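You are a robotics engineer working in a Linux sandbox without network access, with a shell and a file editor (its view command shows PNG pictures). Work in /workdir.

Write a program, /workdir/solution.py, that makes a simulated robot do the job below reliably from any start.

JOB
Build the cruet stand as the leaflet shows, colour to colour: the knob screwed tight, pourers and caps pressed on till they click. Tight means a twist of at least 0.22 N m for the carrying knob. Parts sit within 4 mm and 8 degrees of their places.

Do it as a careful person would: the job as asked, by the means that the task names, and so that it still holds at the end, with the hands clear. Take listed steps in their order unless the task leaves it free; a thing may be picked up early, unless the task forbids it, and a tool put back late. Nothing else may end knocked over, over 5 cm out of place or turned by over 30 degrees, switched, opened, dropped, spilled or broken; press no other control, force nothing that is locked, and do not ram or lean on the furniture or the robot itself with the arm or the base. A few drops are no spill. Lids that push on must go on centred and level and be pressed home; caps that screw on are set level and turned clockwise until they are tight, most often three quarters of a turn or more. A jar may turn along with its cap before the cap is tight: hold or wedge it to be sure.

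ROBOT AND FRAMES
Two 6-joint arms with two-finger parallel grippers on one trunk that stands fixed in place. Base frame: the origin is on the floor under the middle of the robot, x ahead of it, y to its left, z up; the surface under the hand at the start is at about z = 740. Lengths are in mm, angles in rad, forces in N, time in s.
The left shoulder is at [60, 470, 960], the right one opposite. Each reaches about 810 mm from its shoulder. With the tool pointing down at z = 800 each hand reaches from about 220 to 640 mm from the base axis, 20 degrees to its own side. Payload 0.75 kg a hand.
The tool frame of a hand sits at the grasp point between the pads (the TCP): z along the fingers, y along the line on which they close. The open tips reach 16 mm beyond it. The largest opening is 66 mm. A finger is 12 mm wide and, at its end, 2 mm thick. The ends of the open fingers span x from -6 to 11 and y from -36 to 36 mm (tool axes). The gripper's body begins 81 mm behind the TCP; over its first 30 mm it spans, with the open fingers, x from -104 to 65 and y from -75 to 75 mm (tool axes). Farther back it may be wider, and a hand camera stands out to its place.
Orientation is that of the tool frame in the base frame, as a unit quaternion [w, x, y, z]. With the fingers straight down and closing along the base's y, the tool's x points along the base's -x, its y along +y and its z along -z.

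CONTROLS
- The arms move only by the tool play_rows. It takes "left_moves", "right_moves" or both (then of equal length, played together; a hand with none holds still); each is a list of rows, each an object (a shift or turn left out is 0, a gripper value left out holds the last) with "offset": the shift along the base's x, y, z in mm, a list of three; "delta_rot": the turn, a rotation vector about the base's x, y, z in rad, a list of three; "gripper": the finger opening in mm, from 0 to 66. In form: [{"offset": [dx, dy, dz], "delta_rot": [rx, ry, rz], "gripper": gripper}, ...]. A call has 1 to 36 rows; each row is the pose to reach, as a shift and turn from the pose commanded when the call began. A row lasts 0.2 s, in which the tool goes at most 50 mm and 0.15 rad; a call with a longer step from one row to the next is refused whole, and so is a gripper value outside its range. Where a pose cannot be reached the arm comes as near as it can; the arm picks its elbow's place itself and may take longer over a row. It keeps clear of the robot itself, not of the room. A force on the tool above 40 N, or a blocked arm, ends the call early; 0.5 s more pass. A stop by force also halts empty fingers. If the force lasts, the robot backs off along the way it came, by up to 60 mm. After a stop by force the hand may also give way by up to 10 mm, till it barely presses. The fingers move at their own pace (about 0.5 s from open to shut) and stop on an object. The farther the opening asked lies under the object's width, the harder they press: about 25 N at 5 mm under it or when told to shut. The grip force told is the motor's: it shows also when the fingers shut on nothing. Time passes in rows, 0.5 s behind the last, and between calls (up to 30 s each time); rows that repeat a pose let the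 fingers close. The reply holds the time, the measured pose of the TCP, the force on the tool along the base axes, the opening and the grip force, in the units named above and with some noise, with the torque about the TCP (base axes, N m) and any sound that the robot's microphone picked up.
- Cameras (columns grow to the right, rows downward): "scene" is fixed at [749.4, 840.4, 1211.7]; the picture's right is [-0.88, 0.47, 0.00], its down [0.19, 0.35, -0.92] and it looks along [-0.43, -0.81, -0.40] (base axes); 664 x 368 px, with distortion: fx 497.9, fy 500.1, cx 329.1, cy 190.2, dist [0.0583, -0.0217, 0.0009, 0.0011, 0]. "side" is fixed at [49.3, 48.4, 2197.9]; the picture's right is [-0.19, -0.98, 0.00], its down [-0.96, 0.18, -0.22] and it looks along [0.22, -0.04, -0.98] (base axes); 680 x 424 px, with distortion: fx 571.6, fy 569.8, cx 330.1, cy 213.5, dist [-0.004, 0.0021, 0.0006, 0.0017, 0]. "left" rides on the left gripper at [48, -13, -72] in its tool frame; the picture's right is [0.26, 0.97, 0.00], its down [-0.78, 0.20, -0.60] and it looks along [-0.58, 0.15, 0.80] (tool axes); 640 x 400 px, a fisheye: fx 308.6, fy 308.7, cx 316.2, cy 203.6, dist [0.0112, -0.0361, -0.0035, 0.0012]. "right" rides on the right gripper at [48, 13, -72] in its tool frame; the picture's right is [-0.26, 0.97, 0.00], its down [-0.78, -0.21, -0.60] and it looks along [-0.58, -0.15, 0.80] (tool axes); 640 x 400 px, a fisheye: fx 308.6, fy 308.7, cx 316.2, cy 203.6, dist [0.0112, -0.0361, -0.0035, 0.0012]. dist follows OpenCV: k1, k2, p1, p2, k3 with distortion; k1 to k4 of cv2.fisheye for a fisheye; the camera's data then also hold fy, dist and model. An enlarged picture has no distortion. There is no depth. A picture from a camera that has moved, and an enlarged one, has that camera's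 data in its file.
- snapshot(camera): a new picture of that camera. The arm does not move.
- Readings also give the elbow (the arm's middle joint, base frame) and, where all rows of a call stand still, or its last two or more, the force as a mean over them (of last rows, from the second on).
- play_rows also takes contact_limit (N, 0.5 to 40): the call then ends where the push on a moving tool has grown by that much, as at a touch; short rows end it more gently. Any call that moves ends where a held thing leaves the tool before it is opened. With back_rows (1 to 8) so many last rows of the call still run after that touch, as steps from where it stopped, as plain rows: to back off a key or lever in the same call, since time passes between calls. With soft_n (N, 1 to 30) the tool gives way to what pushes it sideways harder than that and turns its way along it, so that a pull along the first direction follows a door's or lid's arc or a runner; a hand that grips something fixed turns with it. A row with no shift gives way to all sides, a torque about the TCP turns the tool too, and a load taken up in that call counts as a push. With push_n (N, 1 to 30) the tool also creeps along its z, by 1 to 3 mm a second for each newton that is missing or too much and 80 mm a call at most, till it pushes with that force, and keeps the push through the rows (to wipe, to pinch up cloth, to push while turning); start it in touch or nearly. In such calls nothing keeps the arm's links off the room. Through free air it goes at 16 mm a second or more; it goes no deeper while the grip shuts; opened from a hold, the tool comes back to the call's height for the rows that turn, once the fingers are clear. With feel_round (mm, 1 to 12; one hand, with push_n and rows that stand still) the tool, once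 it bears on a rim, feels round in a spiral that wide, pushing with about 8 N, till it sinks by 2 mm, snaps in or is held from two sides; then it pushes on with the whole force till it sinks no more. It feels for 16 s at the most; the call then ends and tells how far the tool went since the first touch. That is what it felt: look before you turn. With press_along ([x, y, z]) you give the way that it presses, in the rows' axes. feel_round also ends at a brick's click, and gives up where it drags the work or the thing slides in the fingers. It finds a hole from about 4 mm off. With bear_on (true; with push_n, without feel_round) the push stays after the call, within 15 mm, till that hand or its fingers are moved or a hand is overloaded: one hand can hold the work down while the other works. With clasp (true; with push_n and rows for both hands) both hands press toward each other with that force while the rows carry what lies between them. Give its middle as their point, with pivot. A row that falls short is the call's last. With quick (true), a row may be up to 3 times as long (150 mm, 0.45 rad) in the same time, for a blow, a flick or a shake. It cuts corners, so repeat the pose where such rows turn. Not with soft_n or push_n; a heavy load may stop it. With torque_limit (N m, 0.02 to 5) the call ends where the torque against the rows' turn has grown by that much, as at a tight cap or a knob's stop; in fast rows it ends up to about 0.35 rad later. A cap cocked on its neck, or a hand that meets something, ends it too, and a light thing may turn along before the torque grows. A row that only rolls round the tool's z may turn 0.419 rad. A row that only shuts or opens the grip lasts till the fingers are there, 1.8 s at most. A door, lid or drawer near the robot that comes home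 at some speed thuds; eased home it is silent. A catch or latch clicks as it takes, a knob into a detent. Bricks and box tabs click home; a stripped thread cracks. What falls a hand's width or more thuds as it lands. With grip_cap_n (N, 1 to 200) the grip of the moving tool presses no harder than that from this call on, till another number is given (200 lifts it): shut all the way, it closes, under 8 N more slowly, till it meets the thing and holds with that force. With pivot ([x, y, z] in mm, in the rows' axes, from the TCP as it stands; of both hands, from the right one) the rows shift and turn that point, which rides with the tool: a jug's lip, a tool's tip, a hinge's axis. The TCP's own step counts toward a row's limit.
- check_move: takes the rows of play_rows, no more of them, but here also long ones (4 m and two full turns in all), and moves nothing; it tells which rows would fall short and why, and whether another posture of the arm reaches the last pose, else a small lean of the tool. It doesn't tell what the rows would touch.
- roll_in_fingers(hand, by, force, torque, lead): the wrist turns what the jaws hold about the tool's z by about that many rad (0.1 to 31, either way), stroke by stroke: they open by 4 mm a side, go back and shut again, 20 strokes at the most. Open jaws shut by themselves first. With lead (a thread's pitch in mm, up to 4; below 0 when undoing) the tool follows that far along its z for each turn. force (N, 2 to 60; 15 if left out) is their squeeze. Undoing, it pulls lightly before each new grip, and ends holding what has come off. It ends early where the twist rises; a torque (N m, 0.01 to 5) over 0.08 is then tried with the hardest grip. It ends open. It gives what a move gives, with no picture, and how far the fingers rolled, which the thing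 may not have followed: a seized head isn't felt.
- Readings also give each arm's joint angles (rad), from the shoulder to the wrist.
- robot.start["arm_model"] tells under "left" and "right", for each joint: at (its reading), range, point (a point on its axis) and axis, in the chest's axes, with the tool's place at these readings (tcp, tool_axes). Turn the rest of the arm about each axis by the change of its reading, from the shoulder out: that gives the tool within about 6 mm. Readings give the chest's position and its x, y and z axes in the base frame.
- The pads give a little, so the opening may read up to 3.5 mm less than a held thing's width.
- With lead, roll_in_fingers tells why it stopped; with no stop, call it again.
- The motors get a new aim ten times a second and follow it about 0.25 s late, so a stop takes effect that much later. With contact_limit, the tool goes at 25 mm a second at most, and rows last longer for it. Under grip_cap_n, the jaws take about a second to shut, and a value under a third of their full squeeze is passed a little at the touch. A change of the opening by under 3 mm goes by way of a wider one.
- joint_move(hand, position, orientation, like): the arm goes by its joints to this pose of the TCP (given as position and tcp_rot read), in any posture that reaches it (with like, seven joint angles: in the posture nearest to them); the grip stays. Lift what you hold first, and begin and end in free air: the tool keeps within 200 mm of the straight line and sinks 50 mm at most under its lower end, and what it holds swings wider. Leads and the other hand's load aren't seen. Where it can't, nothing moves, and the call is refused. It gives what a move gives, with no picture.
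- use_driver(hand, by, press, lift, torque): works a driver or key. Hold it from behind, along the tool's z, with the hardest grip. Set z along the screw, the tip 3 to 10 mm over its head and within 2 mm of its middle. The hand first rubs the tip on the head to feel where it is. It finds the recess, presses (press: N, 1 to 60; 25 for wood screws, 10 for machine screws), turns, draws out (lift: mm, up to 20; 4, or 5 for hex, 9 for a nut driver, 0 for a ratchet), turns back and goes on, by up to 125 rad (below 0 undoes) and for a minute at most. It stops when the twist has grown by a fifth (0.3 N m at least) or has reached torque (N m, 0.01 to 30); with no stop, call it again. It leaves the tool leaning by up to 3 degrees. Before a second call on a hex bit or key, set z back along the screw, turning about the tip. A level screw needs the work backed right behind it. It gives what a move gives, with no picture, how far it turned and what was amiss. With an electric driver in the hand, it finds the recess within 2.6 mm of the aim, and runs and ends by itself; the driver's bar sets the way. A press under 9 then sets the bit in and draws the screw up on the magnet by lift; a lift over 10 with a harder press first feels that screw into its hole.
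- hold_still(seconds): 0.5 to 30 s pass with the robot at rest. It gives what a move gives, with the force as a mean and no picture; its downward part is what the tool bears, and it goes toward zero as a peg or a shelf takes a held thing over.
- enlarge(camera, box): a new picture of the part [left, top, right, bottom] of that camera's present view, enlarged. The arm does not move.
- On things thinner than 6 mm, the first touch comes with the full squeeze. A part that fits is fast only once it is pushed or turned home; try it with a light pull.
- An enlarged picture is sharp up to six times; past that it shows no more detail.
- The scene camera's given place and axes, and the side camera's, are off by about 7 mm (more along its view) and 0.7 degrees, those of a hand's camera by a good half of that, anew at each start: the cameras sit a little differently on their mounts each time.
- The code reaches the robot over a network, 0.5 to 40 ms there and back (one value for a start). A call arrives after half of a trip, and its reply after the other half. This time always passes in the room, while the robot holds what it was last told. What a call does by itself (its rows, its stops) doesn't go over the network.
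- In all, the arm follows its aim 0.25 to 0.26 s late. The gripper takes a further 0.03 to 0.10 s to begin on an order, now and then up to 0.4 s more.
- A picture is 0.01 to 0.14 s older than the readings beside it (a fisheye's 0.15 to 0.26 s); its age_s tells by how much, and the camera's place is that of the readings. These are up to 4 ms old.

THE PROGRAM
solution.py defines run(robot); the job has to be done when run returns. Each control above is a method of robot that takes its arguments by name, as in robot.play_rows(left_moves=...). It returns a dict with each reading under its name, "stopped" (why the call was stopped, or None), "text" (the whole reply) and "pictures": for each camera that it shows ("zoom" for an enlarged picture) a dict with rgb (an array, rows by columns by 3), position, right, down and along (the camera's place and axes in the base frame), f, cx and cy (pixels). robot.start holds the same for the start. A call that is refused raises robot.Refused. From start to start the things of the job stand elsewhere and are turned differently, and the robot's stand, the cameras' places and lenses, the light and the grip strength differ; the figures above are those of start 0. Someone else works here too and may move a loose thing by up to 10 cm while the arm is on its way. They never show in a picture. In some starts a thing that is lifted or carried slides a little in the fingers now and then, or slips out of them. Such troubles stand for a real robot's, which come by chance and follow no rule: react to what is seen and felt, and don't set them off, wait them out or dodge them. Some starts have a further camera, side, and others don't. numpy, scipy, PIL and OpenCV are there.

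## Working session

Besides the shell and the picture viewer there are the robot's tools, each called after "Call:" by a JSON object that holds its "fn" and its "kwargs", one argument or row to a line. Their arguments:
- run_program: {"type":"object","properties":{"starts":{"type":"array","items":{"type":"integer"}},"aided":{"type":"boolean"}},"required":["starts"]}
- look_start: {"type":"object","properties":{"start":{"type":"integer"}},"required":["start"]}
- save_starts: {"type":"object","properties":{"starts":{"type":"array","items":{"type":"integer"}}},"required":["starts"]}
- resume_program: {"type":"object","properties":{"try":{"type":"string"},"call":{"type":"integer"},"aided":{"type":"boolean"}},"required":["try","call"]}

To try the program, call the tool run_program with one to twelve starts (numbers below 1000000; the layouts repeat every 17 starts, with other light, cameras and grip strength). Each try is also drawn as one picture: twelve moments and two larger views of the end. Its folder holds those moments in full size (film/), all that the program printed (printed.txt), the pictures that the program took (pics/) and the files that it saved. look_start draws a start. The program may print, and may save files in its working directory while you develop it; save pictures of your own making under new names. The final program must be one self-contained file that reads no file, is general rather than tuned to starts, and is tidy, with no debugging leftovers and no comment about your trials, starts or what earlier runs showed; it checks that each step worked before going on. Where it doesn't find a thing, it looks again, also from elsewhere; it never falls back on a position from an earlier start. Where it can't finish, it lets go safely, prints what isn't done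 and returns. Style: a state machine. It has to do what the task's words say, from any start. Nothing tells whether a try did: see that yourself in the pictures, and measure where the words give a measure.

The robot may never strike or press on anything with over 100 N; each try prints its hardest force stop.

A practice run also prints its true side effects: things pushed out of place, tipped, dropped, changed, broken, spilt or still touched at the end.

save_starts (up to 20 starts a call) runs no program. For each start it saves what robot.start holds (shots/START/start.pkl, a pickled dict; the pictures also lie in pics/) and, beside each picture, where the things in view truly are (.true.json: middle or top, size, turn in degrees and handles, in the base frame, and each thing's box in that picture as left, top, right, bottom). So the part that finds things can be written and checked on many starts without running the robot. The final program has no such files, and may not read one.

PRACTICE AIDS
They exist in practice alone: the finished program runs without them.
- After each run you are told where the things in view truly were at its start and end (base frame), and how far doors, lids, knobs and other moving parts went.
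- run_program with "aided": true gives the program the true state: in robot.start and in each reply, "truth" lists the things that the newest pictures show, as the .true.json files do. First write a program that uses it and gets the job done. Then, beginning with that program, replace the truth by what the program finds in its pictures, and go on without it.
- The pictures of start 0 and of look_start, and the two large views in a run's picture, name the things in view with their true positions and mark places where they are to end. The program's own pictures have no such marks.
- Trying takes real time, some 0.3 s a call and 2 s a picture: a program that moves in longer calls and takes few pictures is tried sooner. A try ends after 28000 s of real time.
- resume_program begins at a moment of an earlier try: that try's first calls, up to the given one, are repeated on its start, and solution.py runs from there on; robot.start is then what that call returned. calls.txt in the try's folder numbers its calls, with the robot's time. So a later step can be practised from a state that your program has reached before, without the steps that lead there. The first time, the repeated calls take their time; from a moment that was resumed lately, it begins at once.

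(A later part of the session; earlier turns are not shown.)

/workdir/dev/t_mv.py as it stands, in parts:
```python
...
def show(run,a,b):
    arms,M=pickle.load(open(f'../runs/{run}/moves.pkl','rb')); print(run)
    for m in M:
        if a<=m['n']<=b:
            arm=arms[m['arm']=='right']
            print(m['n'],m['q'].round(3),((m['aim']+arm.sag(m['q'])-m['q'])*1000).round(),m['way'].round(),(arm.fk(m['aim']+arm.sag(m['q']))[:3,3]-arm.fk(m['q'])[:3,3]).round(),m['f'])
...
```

```bash
cd /workdir; cat src/a_head.py src/b_arm.py
```

```text
"""Builds the cruet stand with two arms, by the pictures of the two hand cameras."""

import itertools
import re
from contextlib import suppress
from dataclasses import dataclass, replace
from enum import Enum, auto
from functools import cached_property, lru_cache

import cv2
import numpy as np
from scipy import fft, ndimage, sparse
from scipy.spatial import ConvexHull, cKDTree
from scipy.spatial.transform import Rotation

# --------------------------------------------------------------------------- geometry

TABLE_Z = 740.0
UP = np.array([0.0, 0.0, 1.0])


def dot(a, b):
    return np.einsum("...i,...i->...", a, b)


def norm(v):
    return np.sqrt(dot(v, v))


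def unit(v):
    return v / (norm(v)[..., None] + 1e-12)


def cross(a, b):
    a, b, next_, last = np.asarray(a), np.asarray(b), (1, 2, 0), (2, 0, 1)
    return a.take(next_, -1) * b.take(last, -1) - a.take(last, -1) * b.take(next_, -1)


def rot_x(a):
    c, s = np.cos(a), np.sin(a)
    return np.array([[1, 0, 0], [0, c, -s], [0, s, c]])


def rot_y(a):
    c, s = np.cos(a), np.sin(a)
    return np.array([[c, 0, s], [0, 1, 0], [-s, 0, c]])


def rot_z(a):
    c, s = np.cos(a), np.sin(a)
    return np.array([[c, -s, 0], [s, c, 0], [0, 0, 1]])


def rot_of(vector):
    return cv2.Rodrigues(np.array(vector, float))[0]


def vector_of(rot):
    return Rotation.from_matrix(rot).as_rotvec()


def rot_between(a, b):
    """The smallest turn that takes the direction a to the direction b."""
    axis = cross(a, b)
    if norm(axis) < 1e-9:
        return np.eye(3) if np.dot(a, b) > 0 else rot_x(np.pi)
    return rot_of(unit(axis) * np.arctan2(norm(axis), np.dot(a, b)))


def angle_between(a, b):
    return np.arctan2(norm(cross(a, b)), np.dot(a, b))


def frame(position=(0, 0, 0), rot=None):
    pose = np.eye(4)
    pose[:3, 3] = position
    if rot is not None:
        pose[:3, :3] = rot
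    return pose


def inverse(pose):
    return frame(-pose[:3, 3] @ pose[:3, :3], pose[:3, :3].T)


def apply(pose, points):
    return np.asarray(points) @ pose[:3, :3].T + pose[:3, 3]


def shifted(pose, offset):
    return frame(pose[:3, 3] + offset, pose[:3, :3])


def turned(pose, rot, about):
    """The pose after a turn (base axes) about a point."""
    return frame(about + rot @ (pose[:3, 3] - about), rot @ pose[:3, :3])


def skew(v):
    """Cross-product matrices of a stack of vectors."""
    return cross(np.eye(3), v[..., None, :])


def ring(radius, z, count):
    a = (np.arange(count) + 0.5) * 2 * np.pi / count
    return np.c_[radius * np.cos(a), radius * np.sin(a), np.full(count, float(z))]


# --------------------------------------------------------------------------- the arms

UPPER_ARM, FOREARM, HAND_LENGTH = 305.86, 300.03, 199.76
UPPER_ARM_RISE = 1.375
WRIST_TO_TOOL = np.array([[0.0, 0, 1], [0, 1, 0], [-1, 0, 0]])
JOINT_LOW = np.array([-2.95, -1.7, 0.5, -2.95, 0.25, -2.95])
JOINT_HIGH = np.array([2.95, 1.19, 3.0, 2.95, 2.1, 2.95])
SLACK = np.array([0.09, 0.028, 0.1, 0.09, 0.09, 0.09])  # by how much a correction may pass these
OUTWARD_LEAN = 0.125  # the most that an upper arm may lean toward the wall
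JOINT_PLAY = np.array([4.2, 12.0, 10.0, 3.4, 2.5, 7.5]) * 1e-3  # rad of aim lost to friction
JOINT_SAG = np.array([[0, 0, 0], [18.5, 7.5, 2], [0, 10, 5], [0, 0, 11], [0, 0, 5], [0, 0, 0]]) * 1e-3
JOINT_STIFFNESS = np.array([60.0, 300.0, 300.0, 13.0, 40.0, 12.0]) * 1e3  # N mm per rad
OPEN = 66.0
PAD = np.array([2.0, 0.0, 8.0])  # middle of the pads, in the tool frame
PAD_GIVE = 1.0  # by how much the opening reads less than a held thing's width


def tool_rot(heading, lean):
    """Tool axes with level jaws; the fingers lean from straight down toward the heading."""
    return rot_z(heading) @ rot_y(np.pi - lean)


def camera_pose(picture):
    axes = np.array([picture["right"], picture["down"], picture["along"]], float).T
    return frame(picture["position"], Rotation.from_matrix(axes).as_matrix())


class Linkage:
    """Kinematics of one arm, in terms of its joint readings."""

    def __init__(self, shoulder):
        self.shoulder = np.array(shoulder, float)
        self.footing = np.eye(3)  # how the arm's foot is tilted
        self.offsets = np.zeros(6)  # true joint angles minus their readings

    def chain(self, q):
        """Elbow, wrist, the six joint axes and the tool's pose."""
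        q = q + self.offsets
        waist = self.footing @ rot_z(q[0])
        elbow = self.shoulder + waist @ rot_y(q[1] - UPPER_ARM_RISE)[:, 0] * UPPER_ARM
        forearm = waist @ rot_y(q[1] + q[2] - np.pi / 2) @ rot_x(q[3])
        wrist = elbow + forearm[:, 0] * FOREARM
        hand = forearm @ rot_y(q[4]) @ rot_x(q[5])
        axes = np.array([waist[:, 2], waist[:, 1], waist[:, 1],
                         forearm[:, 0], forearm[:, 1], hand[:, 0]])
        return elbow, wrist, axes, frame(wrist + hand[:, 0] * HAND_LENGTH, hand @ WRIST_TO_TOOL)

    def fk(self, q):
        return self.chain(q)[3]

    def jacobian(self, q, point=None):
        """Shift and turn of a point that rides with the tool, for each joint."""
        elbow, wrist, axes, tool = self.chain(q)
        pivots = np.array([self.shoulder, self.shoulder, elbow, wrist, wrist, wrist])
        point = tool[:3, 3] if point is None else point
        return np.c_[cross(axes, point - pivots), axes].T

    def ik(self, tool, lenient=False):
        """Joint readings for a tool pose, or None where it is out of comfortable reach."""
        wrist = (tool[:3, 3] - tool[:3, 2] * HAND_LENGTH - self.shoulder) @ self.footing
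        span = np.sqrt(wrist @ wrist)
        if not 150 < span < UPPER_ARM + FOREARM:
            return None
        heading, rise = np.arctan2(wrist[1], wrist[0]), np.arcsin(wrist[2] / span)
        upper = np.arccos((UPPER_ARM**2 + span**2 - FOREARM**2) / (2 * UPPER_ARM * span))
        lower = np.arccos((FOREARM**2 + span**2 - UPPER_ARM**2) / (2 * FOREARM * span))
        shoulder = UPPER_ARM_RISE - rise - upper
        m = (self.footing @ rot_z(heading) @ rot_y(lower - rise)).T @ tool[:3, :3] @ WRIST_TO_TOOL.T
        q = np.array([heading, shoulder, np.pi / 2 - shoulder - rise + lower,
                      np.arctan2(m[1, 0], -m[2, 0]), np.arccos(min(1.0, max(-1.0, m[0, 0]))),
                      np.arctan2(m[0, 1], m[0, 2])]) - self.offsets
        outward = np.sin(min(shoulder, 0)) * np.sin(heading) * np.sign(self.shoulder[1])
        within = (np.maximum(JOINT_LOW - q, q - JOINT_HIGH) < lenient * SLACK).all()
        return q if within and outward < OUTWARD_LEAN + 0.03 * lenient else None

    def sag(self, q):
        """How far the arm's weight pulls each joint from its aim."""
        elbow, wrist, axes, tool = self.chain(q)
        links = unit(np.array([elbow - self.shoulder, wrist - elbow, tool[:3, 2]]))
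        return (axes @ cross(links, -UP).T * JOINT_SAG).sum(1)


class Arm(Linkage):
    """An arm as it truly is, with its camera and its last known state."""

    def __init__(self, name, start):
        self.name = name
        self.side = 1 if name == "left" else -1
        super().__init__([60.0, 470.0 * self.side, 960.0])
        self.told = Linkage(self.shoulder)  # the arm as its controller takes it to be
        self.signs = np.array([-self.side, 1, 1, -self.side, 1, -self.side])
        self.read(start)
        self.aim = self.q - self.sag(self.q)
        self.way = np.zeros(6)  # from -1 to 1, the side of its play that each joint's aim is on
        self.lens = start["pictures"][name]
        self.told_mount = inverse(self.told.fk(self.q)) @ camera_pose(self.lens)
        self.mount_error = np.eye(4)
        self.gain = np.ones(3)  # the camera's white balance
        self.held = self.grip = None  # a part in the fingers, and its pose in the tool frame
        self.grip_opening = 0.0

    def read(self, reply):
        """Blend the coarse joint readings with the finer reading of the tool's pose."""
        coarse = np.delete(reply[self.name + "_joint angles"], 2) * self.signs
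        tool = self.told.fk(coarse)
        rot = Rotation.from_quat(np.roll(reply[self.name + "_tcp_rot"], -1)).as_matrix()
        miss = np.r_[reply[self.name + "_position"] - tool[:3, 3], vector_of(rot @ tool[:3, :3].T)]
        weight = np.array([5.0] * 3 + [1500.0] * 3)
        jac = self.told.jacobian(coarse) * weight[:, None]
        self.q = coarse + np.linalg.solve(jac.T @ jac + np.eye(6) * 1800.0**2,
                                          jac.T @ (miss * weight))
        self.opening = reply[self.name + "_opening"]
        self.grip_force = reply[self.name + "_gripper_force"]
        self.force, self.moment = reply[self.name + "_force"], reply[self.name + "_moment"]

    def take(self, part):
        """From now on the part rides midway between the fingers."""
        self.held, self.grip, self.grip_opening = part, inverse(self.tool) @ part.pose, self.opening
        self.grip[1, 3] -= apply(self.grip, part.height / 2 * UP)[1]

    @property
    def slipped(self):
        return self.held is not None and abs(self.opening - self.grip_opening) > 3

    def take_up_play(self, step):
        """The change of aim that lets the joints start on this step."""
        way, self.way = self.way, np.clip(self.way + step / 0.001, -1, 1)
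        return (self.way - way) * JOINT_PLAY

    def aim_for(self, last, q):
        """The aim that takes the joints from one posture to the next, in spite of sag and friction."""
        self.take_up_play(q - last)
        return q - self.sag(q) + self.way * JOINT_PLAY

    def strain(self, q, wrench):
        """The change of aim with which the pads exert a force and torque."""
        return self.jacobian(q, apply(self.fk(q), PAD)).T @ wrench / JOINT_STIFFNESS

    @property
    def tool(self):
        return self.fk(self.q)

    @property
    def mount(self):
        return self.told_mount @ self.mount_error
```

```bash
cd /workdir; grep -n "SETBACK" runs/032_start31*/log.txt | cut -c1-200; echo; grep -n "gate" runs/032_start313/log.txt | cut -c1-140 | head -40
```

```text
runs/032_start313/log.txt:95: 203  272.6 SETBACK the red cruet does not go in
runs/032_start313/log.txt:275: 420  588.6 SETBACK the fingers missed the column
runs/032_start313/log.txt:280: 425  598.8 SETBACK the column is not to be seen
runs/032_start314/log.txt:806:1088 1677.2 SETBACK the yellow cap is not to be seen
runs/032_start315/log.txt:656: 913 1362.7 SETBACK the red pourer is not to be seen
runs/032_start315/log.txt:819:1186 1719.7 SETBACK the yellow cap is not to be seen
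runs/032_start316/log.txt:292: 438  582.4 SETBACK the column is not to be seen
runs/032_start316/log.txt:298: 441  595.4 SETBACK the stand is not to be seen
runs/032_start316/log.txt:957:1351 1975.1 SETBACK the green cap is not to be seen

75: 175  249.6 gate 12 1 [ -0.4   1.5 -17.2]
81: 184  256.9 gate 12 2 [ -1.2   1.6 -18.5]
87: 193  264.1 gate 12 3 [  0.2   0.5 -16. ]
94: 203  272.6 gate 12 4 [ -1.2   0.6 -13.7]
116: 229  296.2 gate 12 1 [ 0.1 -0.5 -3.8]
152: 273  351.7 gate 12 1 [-0.8 -0.7 -2.5]
185: 314  408.2 gate 12 1 [ 0.6 -0.6 -3.9]
218: 355  462.0 gate 12 1 [ 0.7  0.2 -5.6]
310: 547  768.1 gate 148.0 1 [  -0.4   -0.2 -141. ]
343: 590  824.8 gate 45.0 1 [  0.    0.6 -37.6]
349: 598  831.2 gate 22.3 1 [  0.5  -0.4 -13.5]
385: 643  884.7 gate 29.0 1 [  0.3  -0.4 -21.5]
418: 684  937.6 gate 17.0 1 [  0.5  -0.5 -10.2]
450: 725  985.9 gate 15.0 1 [-0.5  0.2 -7.3]
534: 856 1326.0 gate 16 1 [-0.1  0.2 -7.9]
613: 951 1467.5 gate 16 1 [ 0.2  0.  -7.6]
648: 992 1518.7 gate 16 1 [ 0.1 -0.1 -7.7]
683:1033 1569.8 gate 16 1 [ 0.3  0.1 -8.2]
719:1076 1633.9 gate 12 1 [-0.  -0.3 -4.3]
776:1143 1731.9 gate 12 1 [-0.  -0.4 -5.1]
879:1269 1941.1 gate 12 1 [ 0.6 -0.1 -4.2]
914:1311 1993.3 gate 12 1 [ 0.1  0.4 -2.3]
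```

```bash
cd /workdir; cat src/g_plan.py
```

```text
# --------------------------------------------------------------------------- planning

# Where a part may be gripped: the height along its axis and its width there, the best first.
GRIPS = {"cruet": [(64, 48), (112, 24)], "column": [(93, 20), (60, 20)], "guard": [(11, 21), (15, 21)],
         "collar": [(9, 26)], "washer": [(2, 24), (7, 24)], "knob": [(56, 34)],
         "pourer": [(23, 27)], "cap": [(11.5, 14)]}
# Grips that only serve to fetch a part out of a corner.
MAKESHIFTS = {"cruet": [(30, 48)], "column": [(30, 20), (10, 20)], "knob": [(12, 22)], "pourer": [(9, 16), (42, 7)]}
LEANS = np.radians(np.r_[-150:0:15, 0:30:10, 30:85:6, 90:151:10])
SPINS = np.radians(np.arange(0, 360, 10))
QUARTERS = np.arange(4) * np.pi / 2
SWEEP_STEP = 0.07
KNOB_HEAD, KNOB_FOOT = 58, 15  # the heights above its place at which the knob is turned
AWKWARD = 5.0  # the cost beyond which putting a part down in between is considered
FLOOR_GAP, CLOSE_GAP, PASSING_GAP = 1.3, 5.0, 22.0
PICK_OPENING, RELEASE_OPENING, STROKE_OPENING = 11, 7, 16  # beyond the part's width


@dataclass(eq=False)
class Step:
    """A part and its place on another; it is guided for the last `entry` mm of its way down."""

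    part: Part
    base: Body
    spot: np.ndarray
    entry: float
    begun: bool = False  # the part is on its place
    fastened: bool = False  # it has clicked or is tight
    done: bool = False

    @property
    def goal(self):
        return self.base.pose @ self.spot

    @property
    def most_drop(self):
        """How far the part may be left to slide down the rod by itself."""
        slides = self.entry and self.part.kind in ("column", "guard", "collar", "washer")
        return min(self.entry - 7, 40) if slides else 2


def leaflet_steps(scene):
    part, stand = scene.part, scene.stand
    on_rod = {"column": DECK_Z, "guard": 121, "collar": 137, "washer": 149, "knob": 151}
    return [*[Step(part("cruet", c), stand, frame((*SEAT_SPOTS[c], SEAT_Z)), 12) for c in COLOURS],
            *[Step(part(kind), stand, frame(z * UP), ROD_TOP - z) for kind, z in on_rod.items()],
            *[Step(part("pourer", c), part("cruet", c), frame(109 * UP), 16) for c in COLOURS],
            *[Step(part("cap", c), part("pourer", c), frame(44 * UP), 12) for c in COLOURS]]


@dataclass
class Stance:
    """A pose of a hand, and how awkward it is."""

    cost: float = np.inf
    arm: Arm = None
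    tool: np.ndarray = None
    width: float = 0.0
    lift: float = 0.0  # by which the hand stays above the proper hold

    def __lt__(self, other):
        return self.cost < other.cost

    def __bool__(self):
        return bool(np.isfinite(self.cost))


@lru_cache(maxsize=None)
def holds_of(arm, kind, makeshift):
    """Stances in a part's own frame that grip it and keep the rest of the hand off it."""
    part, holds = Part(kind, COLOURS[0], frame()), []
    spins = np.radians(np.arange(0, 90, 7.5)) if kind == "guard" else [0]
    grips = [(0.6 * rank, grip) for rank, grip in enumerate(GRIPS[kind])]
    grips += [(4, grip) for grip in MAKESHIFTS.get(kind, []) if makeshift]
    for (cost, (height, width)), lean, spin in itertools.product(grips, LEANS, spins):
        rot = tool_rot(spin, lean)
        tool = frame(height * UP - rot @ PAD, rot)
        if part.gap(apply(tool, hand_skin(arm.side, width + 4)), 2) > 0.9:
            holds.append(Stance(cost + 0.3 * abs(lean - 0.8), arm, tool, width))
    if makeshift and kind == "cap":  # by its ends, if need be with the corners of the fingertips
        for rot, off in itertools.product(map(rot_x, QUARTERS[1::2]), np.array([(0, 0, 0), (4, 0, 5), (-2, 0, 5)])):
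            holds.append(Stance(3 + 0.3 * off[2], arm, frame(part.middle - rot @ (PAD + off), rot), round(part.height)))
    return holds


def resting_turns(kind, may_lie):
    """The ways in which a part may be turned when it is put down."""
    rots = [rot_z(yaw) for yaw in (QUARTERS / 4 if kind == "guard" else [0])]
    if may_lie and kind not in ("guard", "washer", "collar"):
        tilt = 1.2 if kind == "pourer" else np.pi / 2
        rots += [rot_z(yaw) @ rot_y(tilt) for yaw in np.radians([90, 135, 180, 225, 270])]
    return rots


def strain_cost(q):
    """Grows as the elbow or the wrist comes near to being straight."""
    return 0.12 / (q[2] - 0.38) + 0.06 / (q[4] - 0.15) + 0.05 * (abs(q[3]) + abs(q[5]))


class Planner:
    """Chooses poses and ways for the hands that keep clear of the scene."""

    def __init__(self, rig, scene):
        self.rig, self.scene = rig, scene
        self.last_sight = UP
        self.shunned = []  # lines of sight after which something went wrong
        self.failed_grips = []  # tool poses

    def shun_last_sight(self):
        self.shunned.append(self.last_sight)

    def space(self, without=(), extra=(), floors=True):
        """The free space; what the hands hold is left out."""
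        scene, held = self.scene, [arm.held for arm in self.rig.arms]
        fittings = [Body(tray.pieces[1:], tray.pose) for tray in scene.trays]
        return Space([*scene.others(*without, *held), *scene.fixtures, *fittings, *extra,
                      *(scene.floors if floors else ())])

    def limbs(self, arm, q, opening=None):
        """An arm's hand and forearm in a posture, as bodies."""
        elbow, wrist, _, tool = arm.chain(q)
        return [Body(finger_blocks(round(opening or arm.opening)) + palm_blocks(arm.side), tool),
                Body([FOREARM_BLOCK], frame(wrist, rot_between(UP, elbow - wrist)))]

    def other_limbs(self, arm):
        """The other arm, with what it holds."""
        other = self.rig.other(arm)
        return self.limbs(other, other.q) + ([other.held] if other.held else [])

    def skin(self, arm, q, opening):
        """Points on the hand and the forearm."""
        elbow, wrist, _, tool = arm.chain(q)
        return np.vstack([apply(tool, hand_skin(arm.side, round(min(opening, OPEN)))),
                          wrist + FOREARM_SKIN @ rot_between(UP, elbow - wrist).T])

    def stance(self, hold, part, play, space, rise, most_lift, lift_cost, drawback=lambda tool: 0):
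        """The best side from which to hold a part so; the hand may be lifted for room, and must be able to rise."""
        best, floors, arm, opening = Stance(), Space(self.scene.floors), hold.arm, hold.width + play
        way_up = (12, 1.2), (25, 1.2), (45, 1.2), (280, CLOSE_GAP + 3)
        tools = [part.pose @ frame(rot=rot_z(spin)) @ hold.tool
                 for spin in (QUARTERS if part.kind == "guard" else SPINS)]
        reachable = [(q, tool) for tool in tools if (q := arm.ik(tool)) is not None]
        for q, tool in sorted(reachable, key=lambda entry: strain_cost(entry[0])):
            above = arm.ik(shifted(tool, rise * UP))
            if above is None:
                continue
            cost = max(strain_cost(q), strain_cost(above))
            if cost + 0.5 > best.cost:
                continue
            points = self.skin(arm, q, opening)
            low = points[points[:, 2] < TABLE_Z + 12]
            lifts = [lift for lift in np.r_[0:5.1:0.5, 8:41:4] if lift <= max(most_lift, 0)]
            lifts = list(itertools.dropwhile(
                lambda lift: len(low) and floors.gap(low + lift * UP, 2) < FLOOR_GAP, lifts))
            for lift in lifts[:1] + [lift for lift in lifts[1:] if lift % 4 == 0 and most_lift > 5]:
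                gap = space.gap(points + lift * UP, 10)
                total = cost + lift * lift_cost + 5 / gap if gap > 1.2 else np.inf
                if total < best.cost and all(space.gap(points + (lift + z) * UP, room) == room for z, room in way_up):
                    lifted = shifted(tool, lift * UP)
                    best = min(best, Stance(total + drawback(lifted), arm, lifted, hold.width, lift))
                if cost + lift * lift_cost + 0.5 > best.cost:
                    break
        return best

    def picking(self, part, pose, hold, space):
        """The stance that picks a part up; only steep fingers get a firm hold of one that lies flat."""
        def drawback(tool):
            """Something else between the fingers, a weight beside them, and like grips that have failed."""
            pinched = -space.gap(apply(tool, hand_skin(hold.arm.side, hold.width + 2)), 0)
            leverage = WEIGHTS.get(part.kind, 0) * norm((apply(tool, PAD) - part.middle)[:2])
            changes = [pose_change(tool, failed) for failed in self.failed_grips]
            failures = sum(norm(shift) < 15 and norm(turn) < 0.5 for shift, turn in changes)
            return 1.5 * pinched + 0.05 * leverage + 2 * failures

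        part = part.at(pose)
        stance = self.stance(hold, part, PICK_OPENING, space, 45, 5, 0.08, drawback)
        if stance and self.scene.lies_flat(part):
            stance.cost += 5 * angle_between(stance.tool[:3, 2], -UP) ** 3
        return stance

    def placing(self, step, hold, space):
        """The stance that puts a part on; it costs more if a tilt in the fingers could not be made up for."""
        stance = self.stance(hold, step.part.at(step.goal), RELEASE_OPENING, space, step.entry + 26,
                             step.most_drop, 0.02)
        for tilt in (-0.15, 0.15) if stance else ():
            stance.cost += 0.4 * (hold.arm.ik(shifted(stance.tool, step.entry * UP) @ frame(rot=rot_y(tilt))) is None)
        return stance

    def rated_holds(self, part, rate, arms=None, makeshift=False):
        """The holds for which rate(hold) finds a stance, with its cost added, the best first."""
        holds = [replace(hold, cost=hold.cost + rate(hold).cost)
                 for arm in arms or self.rig.arms for hold in holds_of(arm, part.kind, makeshift)]
        return sorted(filter(None, holds))

    def best_hold(self, part, pose, holds, space):
        """The hold that costs least, together with picking the part up from this pose."""
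        best = Stance()
        for hold in itertools.takewhile(lambda hold: hold.cost + 0.7 < best.cost, holds):
            best = min(best, replace(hold, cost=hold.cost + self.picking(part, pose, hold, space).cost))
        return best

    def resting_poses(self, part, rots):
        """Poses, turned like these, in which the part could be put down on roomy, level spots."""
        scene, space = self.scene, self.space([part], floors=False)
        spots = np.array(list(itertools.product(np.arange(scene.near_edge + 45, 600, 25),
                                                np.arange(-450, 451, 25), [0.0])))
        spots[:, 2] = scene.ground(spots)
        for rot in rots:
            skin = part.skin[::4] @ rot.T
            origin = -np.r_[skin.mean(0)[:2], (part.skin @ rot[2]).min()]
            sole = (skin + origin)[skin[:, 2] + origin[2] < 3]
            sole = (sole[:, None] + ring(14, 0, 6)).reshape(-1, 3)
            room = np.array([space.gap(skin + origin + spot, 44) - 0.01 * norm(abs(spot[:2]) - [420, 150])
                             if (scene.ground(sole + spot) == spot[2]).all() and np.isfinite(spot[2]) else 0
                             for spot in spots])
            for _ in range(8 if len(rots) == 1 else 4):
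                spot = spots[room.argmax()]
                if room.max() > 12:
                    yield frame(spot + origin, rot)
                room[norm(spots - spot) < 90] = 0

    def transfer(self, step, in_the_way):
        """How to pick the part up, and the move to make: the step itself, or one that leads to it."""
        part, space, later = step.part, self.space([step.part]), self.space([step.part], in_the_way)
        if in_the_way:
            wanted, hold = self.rated_holds(part, lambda hold: Stance(0)), Stance()
        else:
            wanted = self.rated_holds(part, lambda hold: self.placing(step, hold, space))
            hold = self.best_hold(part, part.pose, wanted, space)
        if hold.cost > AWKWARD:
            pickable = self.rated_holds(part, lambda hold: self.picking(part, part.pose, hold, space), makeshift=True)
            for pose in self.resting_poses(part, resting_turns(part.kind, part.axis[2] < 0.7)):
                first = self.best_hold(part, pose, pickable, later)
                if first:
                    first.cost += min(self.best_hold(part, pose, wanted, later).cost, 20 + norm(pose[:2, 3]))
                    if first < hold:
                        hold, step = first, Step(part, self.scene.table, pose, 0)
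        if not hold:
            raise Setback(f"no hand can take hold of the {part}")
        return self.picking(part, part.pose, hold, space), step

    def putting_down(self, part, hold):
        """The stance and the move by which a held part is put on the table: upright, lying, or as it hangs."""
        space = self.space()
        hanging = [tool_rot(-0.6 * hold.arm.side, lean) @ hold.tool[:3, :3].T for lean in (0.1, 0.6)]
        for rots in (resting_turns(part.kind, False), resting_turns(part.kind, True), hanging):
            options = [(self.picking(part, pose, hold, space), Step(part, self.scene.table, pose, 0))
                       for pose in self.resting_poses(part, rots)]
            if any(stance for stance, _ in options):
                return min(options, key=lambda option: option[0].cost)
        raise Blocked(f"there is no room to put the {part} down")

    def pressing(self, step, arms=None):
        """A stance that grips a part on its place."""
        space = self.space([step.part])
        for hold in self.rated_holds(step.part, lambda hold: self.placing(step, hold, space), arms):
            return self.placing(step, hold, space)
        raise Blocked(f"no hand can get at the {step.part}")

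    def sweep(self, stance, axis, space):
        """Joint angles that swing a stance clockwise round an upright axis, as far either way as there is room."""
        def postures(angles):
            for angle in angles:
                q = stance.arm.ik(turned(stance.tool, rot_z(angle), axis))
                if q is None or space.gap(self.skin(stance.arm, q, stance.width + STROKE_OPENING), 8) < 8:
                    return
                yield q

        angles = np.arange(0.5, 30) * SWEEP_STEP
        return [*postures(angles)][::-1], [*postures(-angles)]

    def on_knob(self, arm, axis, height, lean):
        """A stance with the pads so high above the knob's place, and the wrist straight in plan."""
        rot = tool_rot(np.arctan2(*(axis - arm.shoulder)[1::-1]), lean)
        return Stance(0, arm, frame(axis + height * UP - rot @ PAD, rot), GRIPS["knob"][0][1])

    def screwing(self, step, arms=None):
        """The stance on the knob's head that allows the longest strokes."""
        best, space, axis = Stance(), self.space([step.part]), step.goal[:3, 3]
        for arm, lean in itertools.product(arms or self.rig.arms, np.radians(np.arange(30, 73, 6))):
            stance = self.on_knob(arm, axis, KNOB_HEAD, lean)
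            length = sum(map(len, self.sweep(stance, axis, space)))
            if length > 4:
                best = min(best, replace(stance, cost=8 * lean - length))
        if not best:
            raise Blocked("no hand has room to turn the knob")
        return best

    def twisting(self, step):
        """Short strokes for a hand on the knob's foot and one on its head; for that one alone if room is lacking."""
        def strokes(arm, height, leans):
            for lean, swing in itertools.product(np.radians(leans), np.arange(-1.2, 1.3, 0.3)):
                stance = self.on_knob(arm, axis, height, lean)
                stroke = [arm.ik(turned(stance.tool, rot_z(swing - k * SWEEP_STEP), axis)) for k in range(-2, 3)]
                if all(q is not None for q in stroke):
                    shaft, points = self.shaft(arm, stroke[0], (30, 60, 90)), self.skin(arm, stroke[2], opening)
                    if len(shaft) == 4 and space.gap(points, 10) == 10:
                        yield max(map(strain_cost, stroke + shaft)), arm, stroke

        opening = GRIPS["knob"][0][1] + STROKE_OPENING
        space, axis = self.space([step.part]), step.goal[:3, 3]
        feet, heads = [[stroke for arm in self.rig.arms for stroke in strokes(arm, height, leans)]
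                       for height, leans in ((KNOB_FOOT, (52, 60, 70)), (KNOB_HEAD, (36, 48, 60)))]
        if not heads:
            raise Blocked("no hand has room to twist the knob")
        pairs = [(foot, head) for foot in feet for head in heads if foot[1] is not head[1]]
        for (_, lower, low), (_, upper, high) in sorted(pairs, key=lambda pair: pair[0][0] + pair[1][0]):
            (hand, forearm), points = self.limbs(lower, low[2], opening), self.skin(upper, high[2], opening)
            if hand.gap(points) > 12 and min(forearm.gap(points), Body(hand.pieces[2:], hand.pose).gap(points)) > 30:
                return {lower: low, upper: high}
        return dict([min(heads, key=lambda head: head[0])[1:]])

    def next_step(self, steps, passes):
        """The step to take up, after passing over so many that are equally due.

        A part that could not be reached once the cruets stand comes first, with what will be in its way.
        """
        stand, built = self.scene.stand, {}
        for step in steps:
            built[step.part] = step.part.at(built.get(step.base, stand).pose @ step.spot)
        waiting = [step for step in steps if not step.done]
        for step in waiting if waiting[0].part.kind == "cruet" else ():
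            part, before = step.part, list(built.values())[:steps.index(step)]
            if part.kind != "cruet" and part.pose is not None and norm(part.middle - stand.foot) < 200:
                holds = self.rated_holds(part, lambda hold: Stance(0))
                if self.best_hold(part, part.pose, holds, self.space([part], before)).cost > AWKWARD and not passes:
                    return step, before
        kind = waiting[0].part.kind
        shoulder = self.rig.arms[kind != "cruet"].shoulder
        due = sorted((step for step in waiting if step.part.kind == kind),
                     key=lambda step: -norm(step.goal[:3, 3] - shoulder))
        return due[int(passes) % len(due)], []

    def viewpoint(self, arm, focus, probes, distances, merit, extra=(), lane=()):
        """A pose from which the hand's camera sees the probes; merit(sight) rates its direction.

        The pose leaves the other arm room to go through the postures of the lane.
        """
        options, mount = [], arm.mount
        for heading, lean, distance in itertools.product(SPINS[::2], (0.15, 0.45, 0.75, 0.95), distances):
            rot = tool_rot(heading, lean)
            sight = rot @ mount[:3, :3] @ unit(np.array([0, -0.27, 1]))
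            tool = frame(focus - distance * sight - rot @ mount[:3, 3], rot)
            q = arm.ik(tool)
            if q is not None:
                worth = merit(sight) * np.sqrt(distances[0] / distance)
                worth /= 1 + 0.5 * strain_cost(q) + 0.12 * norm(q - arm.q)
                worth *= np.prod([min(1, 0.3 + 1.5 * norm(sight - other)) for other in self.shunned])
                options.append((worth, q, tool))
        best, space = Stance(), self.space(extra=extra)
        room = Space(space.bodies + [body for q in lane for body in self.limbs(self.rig.other(arm), q)])
        target = Body([Lathe(tube(0, 20, -20, 20), None)], frame(focus))
        for worth, q, tool in sorted(options, key=lambda option: -option[0]):
            if -worth > best.cost:
                break
            if room.gap(self.skin(arm, q, OPEN), 30) == 30:
                eye, seen = apply(tool, mount[:3, 3]), np.ones(len(probes), bool)
                for body in space.bodies:
                    if body.may_hide(target, eye) and body.gap(probes, 1) == 1:
                        seen &= ~body.hides(probes, eye)
                best = min(best, Stance(-worth * (0.05 + seen.mean() ** 2) / 1.05, arm, tool))
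        if not best:
            raise Blocked(f"the {arm.name} hand finds no place to look from")
        self.last_sight = unit(focus - apply(best.tool, mount[:3, 3]))
        return best

    def crowded(self, arm, goal):
        """Whether the other arm is near to this one's way."""
        def bones(arm, q):
            elbow, wrist, _, tool = arm.chain(q)
            return np.vstack([np.linspace(elbow, wrist, 4), np.linspace(wrist, tool[:3, 3], 4)])

        other = self.rig.other(arm)
        own = np.vstack([bones(arm, q) for q in np.linspace(arm.q, goal, 4)[1:]])
        return norm(own[:, None] - bones(other, other.q)).min() < 190

    def shaft(self, arm, q, rises):
        """Joint angles straight above these, as far as the arm gets."""
        steps = (arm.ik(shifted(arm.fk(q), rise * UP), lenient=True) for rise in rises)
        return [q, *itertools.takewhile(lambda step: step is not None, steps)]

    def crossing(self, arm, begin, end):
        """Joint angles from one posture to another; a held part stays level where the wrist allows it."""
        length = norm(arm.fk(begin)[:3, 3] - arm.fk(end)[:3, 3]) + 100 * norm(begin - end)
        direct = np.linspace(begin, end, 2 + int(length / 20))
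        if not arm.held:
            return direct
        first, turn = arm.fk(begin)[:3, :3], pose_change(arm.fk(begin), arm.fk(end))[1]
        level = []
        for share, q in zip(np.linspace(0, 1, len(direct)), direct):
            rot = rot_of(share * turn) @ first
            level.append(arm.ik(frame(arm.chain(q)[1] + HAND_LENGTH * rot[:, 2], rot), lenient=True))
        level = np.array([begin, *(q for q in level if q is not None), end])
        level[:, 4] = np.maximum(level[:, 4], min(0.5, max(begin[4], end[4])))
        level = np.vstack([begin, level[2:-2], end])
        steps = norm(np.diff(level, axis=0))
        if steps.sum() > 1.6 * norm(end - begin) + 0.3:
            return direct
        return np.vstack([np.linspace(a, b, 2 + int(step / 0.15))[1:] for a, b, step in zip(level, level[1:], steps)])

    def route(self, arm, goal, opening, limbs):
        """Legs of joint angles to a goal: up, across and down, as low as leaves room beside the other arm's limbs."""
        def shaft(q):
            straight, room = self.shaft(arm, q, range(20, 400, 20)), np.clip(gap(q, overhead) - 2, 1, 12)
            raised = (straight[-1] - [0, 0.035 * k, 0, 0, 0, 0] for k in range(1, 20 - len(straight)))
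            steps = straight[1:] + [step for step in raised if step[1] > 0]
            return [q, *itertools.takewhile(lambda step: gap(step, overhead) > room, steps)]

        def gap(q, space):
            """The room round the arm and what it holds; it counts for less unless that could also hang lower."""
            room = space.gap(self.skin(arm, q, opening), PASSING_GAP)
            if arm.held:
                points = apply(arm.fk(q) @ arm.grip, arm.held.skin[::3])
                lower = points - min(25, arm.held.height / 3) * UP
                room = min(space.gap(points, room), max(space.gap(lower, PASSING_GAP), 14))
            return room

        space, overhead = self.space(extra=limbs), Space([*limbs, self.scene.leaflet])
        shafts, heights = [shaft(arm.q), shaft(goal)], np.array([arm.tool[2, 3], arm.fk(goal)[2, 3]])
        best, most_room = None, 0.0
        for z in np.arange(heights.min(), 1160, 20):
            up, down = [own[:1 + max(0, round((z - height) / 20))] for own, height in zip(shafts, heights)]
            across = self.crossing(arm, up[-1], down[-1])
            gaps = [*itertools.takewhile(lambda own: own > CLOSE_GAP, (gap(q, space) for q in [across[-1], *across]))]
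            if len(gaps) > len(across) and (room := min(gaps) + 0.3 * np.mean(gaps)) > most_room:
                best, most_room = [up, across, down[::-1]], room
                if min(gaps) == PASSING_GAP:
                    break
        if best is None:
            raise Blocked(f"no free way for the {arm.name} arm")
        return best
```

```bash
cd /workdir; sed -n 58,118p runs/032_start313/log.txt | cut -c1-150; echo ....; sed -n 262,295p runs/032_start316/log.txt | cut -c1-150
```

```text
 151  221.0 grasp miss [-1.5 -0.5 -1.5]
 152  222.0 grasp miss [-0.3  0.6 -0.4]
 153  223.1 closed 47.2 32.8 48
 154  224.7 == CARRY red cruet real 319
 154  224.7 place l1.1 l59 h-4 w48
 154  224.7 watch r-0.8 l43 h120 w0
 157  230.6 stand | stand m0.80 d[-0.  -0.1  0.4] t0.1 
 160  239.3 == ALIGN red cruet real 342
 163  240.3 measure | red cruet m0.55/0.53/0.55 d[-0.8  0.4  0.8] t1.0 | stand m0.70/0.66/0.70 d[ 0.3  0.1 -0. ] t0.1 | link [ 0.8 -0.  -0.6]
 165  243.2 lower 21 aimed 27.61 [  1.3  -1.5 -18.9] [3.9, -11.0, -2.6]
 168  244.2 measure | red cruet m0.53/0.51/0.54 d[-0.4 -0.2 -0.1] t0.8 | stand m0.71/0.70/0.70 d[-0.3 -0.   0. ] t0.1 | link [ 0.7  0.  -0.8]
 168  244.2 == INSERT red cruet real 353
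 169  245.7 lower 5 aimed 15.11 [ -0.4   1.4 -22.5] [-5.9, 10.2, 1.0]
 170  246.6 lower 5 aimed 11.61 [ -1.6   1.8 -22.4] [-3.4, 5.8, 0.7]
 171  247.6 lower 5 aimed 8.11 [ -1.3   0.9 -18.5] [-7.9, 18.3, 2.4]
 172  248.5 lower 5 aimed 4.61 [ -0.6   1.5 -17.7] [-5.9, 9.8, 1.2]
 175  249.6 measure | red cruet m0.52/0.48/0.56 d[-0.4 -0.  -0. ] t0.6 | stand m0.70/0.70/0.69 d[-0.3  0.1  0. ] t0.1 | link [ 1.  -0.3 -0.6]
 175  249.6 gate 12 1 [ -0.4   1.5 -17.2]
 178  253.0 lower 5 aimed 17.75 [ -0.7  -0.6 -20.6] [-2.5, 4.6, 1.1]
 179  253.9 lower 5 aimed 14.25 [ -0.6   2.7 -20.8] [-4.1, 7.7, 0.8]
 180  254.9 lower 5 aimed 10.75 [ -1.4   0.3 -19.1] [-2.6, 8.0, 1.2]
 181  255.8 lower 5 aimed 7.25 [ -0.9   1.8 -18.8] [-2.9, 4.9, 1.2]
 184  256.9 measure | red cruet m0.52/0.49/0.55 d[-0.6  0.3  0.3] t0.5 | stand m0.69/0.69/0.68 d[-0.6  0.1  0. ] t0.1 | link [ 0.8 -0.2 -0.5]
 184  256.9 gate 12 2 [ -1.2   1.6 -18.5]
 187  260.3 lower 5 aimed 15.13 [ -1.4   1.2 -20.4] [-5.1, 10.2, -0.5]
 188  261.2 lower 5 aimed 11.63 [ -1.    2.  -19.8] [-5.9, 12.8, 0.3]
 189  262.1 lower 5 aimed 8.13 [ -0.6   0.6 -18.2] [-5.4, 13.1, 1.1]
 190  263.1 lower 5 aimed 4.63 [  0.1   0.3 -15.9] [-6.0, 13.2, 2.2]
 193  264.1 measure | red cruet m0.54/0.51/0.57 d[-0.1 -0.1  0.1] t0.5 | stand m0.68/0.71/0.67 d[-0.3  0.   0. ] t0.1 | link [ 0.9 -0.1 -0.7]
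 193  264.1 gate 12 3 [  0.2   0.5 -16. ]
 196  267.8 lower 5 aimed 16.38 [ -0.9   0.3 -19. ] [-2.8, 8.4, -0.2]
 197  268.7 lower 5 aimed 12.88 [ -0.6   2.2 -20.6] [-7.0, 20.5, 2.1]
 198  269.6 lower 5 aimed 9.38 [ -1.    1.2 -18.8] [-1.7, 4.9, 1.2]
 199  270.6 lower 5 aimed 5.88 [  0.1   0.3 -15. ] [1.9, -4.4, -0.2]
 200  271.6 lower 5 aimed 2.38 [ -1.4   0.4 -14.3] [-2.0, 7.0, 1.2]
 203  272.6 measure | red cruet m0.55/0.52/0.58 d[-0.6 -0.  -0.3] t0.5 | stand m0.70/0.71/0.68 d[-0.3  0.1  0. ] t0.1 | link [ 1.  -0.  -0.8]
 203  272.6 gate 12 4 [ -1.2   0.6 -13.7]
 203  272.6 SETBACK the red cruet does not go in
 203  272.6 == RECOVER red cruet real 398
 203  272.6 == RECOVER_HOLD red cruet real 398
 204  274.7 == CARRY red cruet real 400
 204  274.7 place l1.4 l60 h-10 w48
 204  274.7 watch r-0.8 l54 h100 w0
 207  277.7 stand | stand m0.75 d[-0.5  0.4  0.7] t0.1 
 210  281.9 == ALIGN red cruet real 411
 213  283.0 measure | red cruet m0.55/0.49/0.61 d[-0.2  0.2  0.6] t0.6 | stand m0.73/0.68/0.73 d[ 0.2 -0.1 -0. ] t0.1 | link [ 0.2 -0.4 -0.9]
 215  285.9 lower 21 aimed 28.18 [ -0.5  -0.2 -27.2] [-6.2, 13.2, 0.9]
 216  286.9 lower 21 aimed 24.68 [ -1.    1.5 -25.4] [-4.7, 8.5, 2.3]
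 217  287.8 lower 21 aimed 21.18 [ -0.5   1.7 -24.3] [-3.6, 9.2, 2.2]
 218  288.8 lower 21 aimed 17.68 [  0.1  -0.  -19.9] [-3.1, 8.6, 2.0]
 221  289.8 measure | red cruet m0.57/0.52/0.64 d[-0.1  0.5  0.3] t0.3 | stand m0.66/0.69/0.64 d[-0.1  0.2  0. ] t0.1 | link [ 0.4 -0.2 -0.8]
 221  289.8 == INSERT red cruet real 425
 222  291.3 lower 5 aimed 16.33 [ -0.   -0.8 -15.7] [-3.2, 10.3, 2.8]
 223  292.3 lower 5 aimed 12.83 [ -0.2  -0.4 -10.8] [-7.3, 17.1, 2.9]
 224  293.2 lower 5 aimed 9.33 [ -0.5   2.2 -11.3] [-1.2, 2.5, 2.4]
 225  294.2 lower 5 aimed 5.83 [ 0.1 -0.6 -6.3] [-4.6, 10.8, 3.0]
 226  295.1 lower 5 aimed 3.54 [-0.1 -0.6 -4.6] [-7.8, 15.9, 3.4]
 229  296.2 measure | red cruet m0.66/0.58/0.75 d[-0.2 -0.2 -0.4] t0.3 | stand m0.66/0.68/0.64 d[-0.2 -0.1  0. ] t0.1 | link [ 0.4 -0.  -0.9]
 229  296.2 gate 12 1 [ 0.1 -0.5 -3.8]
 230  297.7 lower -1 aimed 0.3 [-0.  -0.  -0.2] [-4.0, 7.0, 1.8]
 231  298.6 lower -1 aimed -1.87 [-0.2 -0.5  1.4] [-5.2, 13.6, 3.5]
....
 399  545.6 grasp miss [ 0.4  0.9 -6.5]
 400  546.6 grasp miss [ 0.5  0.6 -2.8]
 401  547.5 grasp miss [ 0.2 -0.6 -0. ]
 402  548.6 closed 19.1 28.9 20
 403  550.2 == CARRY column real 741
 403  550.2 place l1.9 l47 h-79 w20
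 403  550.2 watch r-1.0 l43 h80 w0
 406  552.9 stand | stand m0.78 d[ 0.6 -0.2 -0.4] t0.1 
 409  559.2 == ALIGN column real 754
 412  560.2 measure | column m0.90/0.87/0.88 d[-0.5  0.9 -0.4] t0.3 | stand m0.79/0.49/0.77 d[-0.5  0.1  0. ] t0.0 | link [-0.5 -0.1  0.6]
 414  562.5 lower 157.0 aimed 157.2 [  -0.2   -0.4 -157.5] [20.0, -16.5, 2.7]
 417  563.5 measure | column m0.91/0.87/0.89 d[ 0.3 -0.4 -0.2] t0.5 | stand m0.83/0.68/0.81 d[ 0.3 -0.1 -0. ] t0.1 | link [-0.1  0.7  0.4]
 417  563.5 == INSERT column real 763
 418  564.6 lower 141.0 aimed 153.77 [  -0.8    0.3 -156.5] [18.0, -14.8, 2.8]
 419  565.5 lower 141.0 aimed 150.27 [  -0.1    0.2 -152.1] [19.0, -14.6, 3.7]
 420  566.5 lower 141.0 aimed 146.77 [   1.3   -0.8 -149. ] [7.1, -5.9, -0.7]
 421  567.4 lower 141.0 aimed 143.27 [  -1.     0.4 -146.4] [17.6, -13.7, 2.4]
 422  568.3 lower 141.0 aimed 139.77 [  -0.1    0.9 -144.5] [2.2, -1.7, 0.3]
 423  569.2 lower 141.0 aimed 136.27 [   0.3   -0.3 -137.1] [-1.4, 1.6, -2.6]
 426  570.2 measure | column m0.88/0.82/0.93 d[ 0.3 -0.5  0.1] t0.3 | stand m0.75/0.65/0.70 d[ 0.1 -0.5 -0. ] t0.1 | link [-0.2  0.6 -0.5]
 426  570.2 gate 148.0 1 [   0.5   -0.6 -137.2]
 428  574.1 lower 28.0 aimed 33.46 [ -1.7   3.5 -34.9] [17.6, -17.0, -1.8]
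 429  575.0 lower 28.0 aimed 29.96 [ -1.8   3.5 -35.2] [20.3, -18.2, -3.4]
 430  576.0 lower 28.0 aimed 26.46 [ -5.2  -2.8 -35.4] [20.8, -19.2, -0.9]
 431  576.9 lower 28.0 aimed 22.96 [ -8.1  -3.9 -34.5] [22.4, -17.1, 0.9]
 432  577.8 lower 28.0 aimed 19.46 [ -7.6  -3.9 -35. ] [23.5, -15.2, 0.7]
 432  577.8 == RELEASE column real 787
 435  581.4 == CHECK column real 792
 438  582.4 check | column m0.13/0.06/0.19 d[ 3.2 -3.5 -1. ] t2.0 | stand m0.11/0.12/0.08 d[ 0.6  0.8 -0. ] t0.1 | link [-2.1  0.3  1.6]
 438  582.4 checked [-3.1  6.   1. ] 2.01
 438  582.4 SETBACK the column is not to be seen
 438  582.4 == RECOVER column real 796
 438  582.4 == CHOOSE column real 796
 438  582.4 == COME_BACK column real 796
```

```bash
cd /workdir; cat dev/t_mv.py; cat dev/offl.py | head -60; grep -n "def motion" -A14 dev/devrun.py
```

```text
from offl import *
np.set_printoptions(linewidth=200,suppress=True)
def show(run,a,b):
    arms,M=pickle.load(open(f'../runs/{run}/moves.pkl','rb')); print(run)
    for m in M:
        if a<=m['n']<=b:
            arm=arms[m['arm']=='right']
            print(m['n'],m['q'].round(3),((m['aim']+arm.sag(m['q'])-m['q'])*1000).round(),m['way'].round(),(arm.fk(m['aim']+arm.sag(m['q']))[:3,3]-arm.fk(m['q'])[:3,3]).round(),m['f'])
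if __name__=='__main__':
    show('032_start313',164,181); show('032_start313',413,420); show('032_start316',423,434)
from lib import *
def load(s):
    arms,V,T,X=pickle.load(open(f'sv/{s}.pkl','rb')); S=pickle.load(open(f'sv/scene{s}.pkl','rb'))
    if not hasattr(S,'table'): S.table=S.fixtures.pop(1)
    rig=Rig.__new__(Rig); rig.arms=arms
    for a in arms: a.q=posture(a,PARKED); a.opening=66
    return rig,S
def desc(st):
    if not st: return 'NONE'
    z=st.tool[:3,2]; return f"{st.arm.name[0]}{st.cost:.1f} l{np.degrees(np.arccos(-z[2]))*(1 if st.tool[2,0]<0 else -1):.0f} h{np.degrees(np.arctan2(z[1],z[0])):.0f} w{st.width:.0f}"
19:    def motion(arm,rows): DEV.moves.append(dict(n=DEV.c.n,t=DEV.c.clock,arm=arm.name,aim=arm.aim.copy(),q=arm.q.copy(),way=arm.way.copy(),held=arm.held and arm.held.kind,asked=DEV.asked,rows=rows,state=DEV.now,f=DEV.job.rig.reply[arm.name+'_force'],m=DEV.job.rig.reply[arm.name+'_moment'])); DEV.asked=None
20-    def log(*a): print(f'{DEV.c.n:4d} {DEV.c.clock:6.1f}',*[round(float(x),2) if isinstance(x,(float,np.floating)) else x for x in a],file=DEV.out,flush=True)
21-    def desc(st):
22-        if not st: return 'NONE'
23-        z=st.tool[:3,2]; return f"{st.arm.name[0]}{st.cost:.1f} l{np.degrees(np.arccos(-z[2]))*(1 if st.tool[2,0]<0 else -1):.0f} h{np.degrees(np.arctan2(z[1],z[0])):.0f} w{st.width:.0f}"
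24-    def state(job):
25-        DEV.now=job.state.name; DEV.job=job; pickle.dump((job.rig.arms,DEV.moves),open('moves.pkl','wb')) if DEV.now in('CHOOSE','RECOVER') else 0
26-        DEV.log('==',job.state.name,getattr(job,'part',''),f'real {time.time()-DEV.t0:.0f}')
27-        if job.state.name in ('CHOOSE','CARRY','ALIGN','PRESS','SCREW','SEARCH','REACH','INSPECT','RECOVER'):
28-            r,job.rig.robot=job.rig.robot,None
29-            os.makedirs('ck',exist_ok=True); pickle.dump(job,open(f'ck/{DEV.c.n}.pkl','wb')); job.rig.robot=r
30-        if job.state.name=='CHOOSE' and DEV.cfg.get('only'): job.steps=[st for st in job.steps if eval(DEV.cfg['only'],dict(k=st.part.kind,c=st.part.colour))]
31-        if DEV.cfg.get('stop') and eval(DEV.cfg['stop'],dict(job=job,s=job.state.name,n=DEV.c.n,done=sum(s.done for s in getattr(job,'steps',[])))): raise KeyboardInterrupt
32-    def survey(job,views,points):
33-        DEV.log('calib',calibrate.dbg,' '.join(f'{p.kind[:3]}{p.match:.2f}' if p.pose is not None else f'NO {p}' for p in job.scene.parts))
```

```bash
cd /workdir/dev; export OMP_NUM_THREADS=1 OPENBLAS_NUM_THREADS=1; python -c "
from t_mv import *
show('032_start313',164,181); show('032_start316',423,434)"; cd ..; grep -n "lower" runs/0{24,25,29,31,32}_*/log.txt | wc -l
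```

```text
032_start313
164 [-1.18  1.14  0.7   1.16  1.07 -1.56] [  6.   6.  14.   8.  -7. -14.] [ 1.  1.  1.  1. -1. -1.] [ 3.  4. -8.] [1.6, -2.9, 2.4]
165 [-1.18  1.14  0.72  1.16  1.06 -1.58] [ 6.  3. -6. -0.  5. -2.] [ 1.  1.  1. -1. -1. -1.] [3. 2. 0.] [3.9, -11.0, -2.6]
169 [-1.18  1.14  0.71  1.17  1.06 -1.58] [  6.  10. -10.  11.  -0.  -7.] [ 1.  1. -0.  1. -1. -1.] [ 4.  2. -2.] [-5.9, 10.2, 1.0]
170 [-1.18  1.15  0.7   1.17  1.06 -1.59] [  5.  12. -12.   5.   6.  -2.] [ 1.  1. -1.  1.  1. -1.] [ 4.  2. -3.] [-3.4, 5.8, 0.7]
171 [-1.18  1.16  0.68  1.16  1.07 -1.59] [ 5.  2.  6.  2. -3. -4.] [ 1.  1. -1. -1.  1. -1.] [ 2.  2. -3.] [-7.9, 18.3, 2.4]
172 [-1.18  1.16  0.68  1.16  1.07 -1.59] [ 4.  7.  5.  4.  0. -4.] [ 1.  1. -1. -1.  1. -1.] [ 2.  3. -6.] [-5.9, 9.8, 1.2]
176 [-1.18  1.16  0.68  1.17  1.07 -1.59] [  4. -25.   6.   3.   2.   8.] [ 1. -1.  0. -1.  1.  1.] [ 3.  0. 15.] [8.4, -23.9, -9.2]
177 [-1.18  1.15  0.7   1.17  1.06 -1.57] [  5. -27.  14.   6.  -3.   0.] [ 1. -1.  1. -1. -1.  1.] [ 3.  1. 13.] [8.7, -23.0, -9.7]
178 [-1.18  1.15  0.7   1.17  1.06 -1.57] [ 4.  3.  3.  3. -4. -7.] [ 1.  1.  0. -1. -1. -0.] [ 2.  2. -3.] [-2.5, 4.6, 1.1]
179 [-1.18  1.15  0.7   1.16  1.05 -1.58] [  4.   6.   1.   7.  -1. -10.] [ 1.  1. -1. -1. -1. -1.] [ 2.  2. -3.] [-4.1, 7.7, 0.8]
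180 [-1.18  1.16  0.69  1.17  1.06 -1.59] [  3.   5.   1.   3.  -1. -10.] [ 1.  1. -1. -1.  1. -1.] [ 2.  2. -3.] [-2.6, 8.0, 1.2]
181 [-1.18  1.16  0.69  1.16  1.06 -1.59] [ 3. 10. -0.  1.  1. -8.] [ 1.  1. -1. -1.  0. -1.] [ 1.  2. -7.] [-2.9, 4.9, 1.2]
032_start316
423 [-0.66  0.72  0.9  -0.65  0.92  0.93] [ 1. -4.  4.  3.  5. -4.] [ 0. -0.  1. -1. -1.  1.] [-1.  1.  0.] [-1.4, 1.6, -2.6]
427 [-0.67  0.81  1.08 -0.83  0.7   1.18] [  4.   6.  30.   0. -11.   7.] [ 1.  1.  1. -1. -1.  1.] [ -2.   6. -15.] [2.5, -3.4, 3.7]
428 [-0.67  0.81  1.09 -0.83  0.69  1.19] [  9. -18.  33.   7.  -1.   5.] [ 1. -1.  1.  1. -1.  1.] [-0.  9. -2.] [17.6, -17.0, -1.8]
429 [-0.67  0.81  1.1  -0.83  0.69  1.2 ] [ 10. -15.  33.  17.   8.   3.] [ 1. -1.  1.  1. -0.  1.] [-2. 10. -5.] [20.3, -18.2, -3.4]
430 [-0.66  0.8   1.11 -0.83  0.68  1.21] [ 1. -7. 28. 20. 13. -2.] [ 1. -1.  1.  1.  1.  1.] [-6.  6. -9.] [20.8, -19.2, -0.9]
431 [-0.65  0.8   1.12 -0.85  0.67  1.22] [-17.   2.  31.  15.  18.   5.] [-1. -0.  1. -1. -1.  1.] [-17.  -2. -16.] [22.4, -17.1, 0.9]
432 [-0.66  0.79  1.14 -0.87  0.66  1.24] [-25.  -1.  33.  11.  22.   3.] [-1. -1.  1. -1. -1.  1.] [-22.  -5. -14.] [23.5, -15.2, 0.7]
433 [-0.65  0.79  1.14 -0.87  0.65  1.24] [-5.  1. -2. -0.  5.  4.] [0. 0. 0. 0. 0. 0.] [-3. -3. -0.] [-4.3, 2.9, -1.4]
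434 [-0.65  0.79  1.14 -0.86  0.66  1.24] [-4.  2. -2. -6. -1.  4.] [0. 0. 0. 0. 0. 0.] [-2. -3.  0.] [-9.5, 8.3, -0.7]
2544
```

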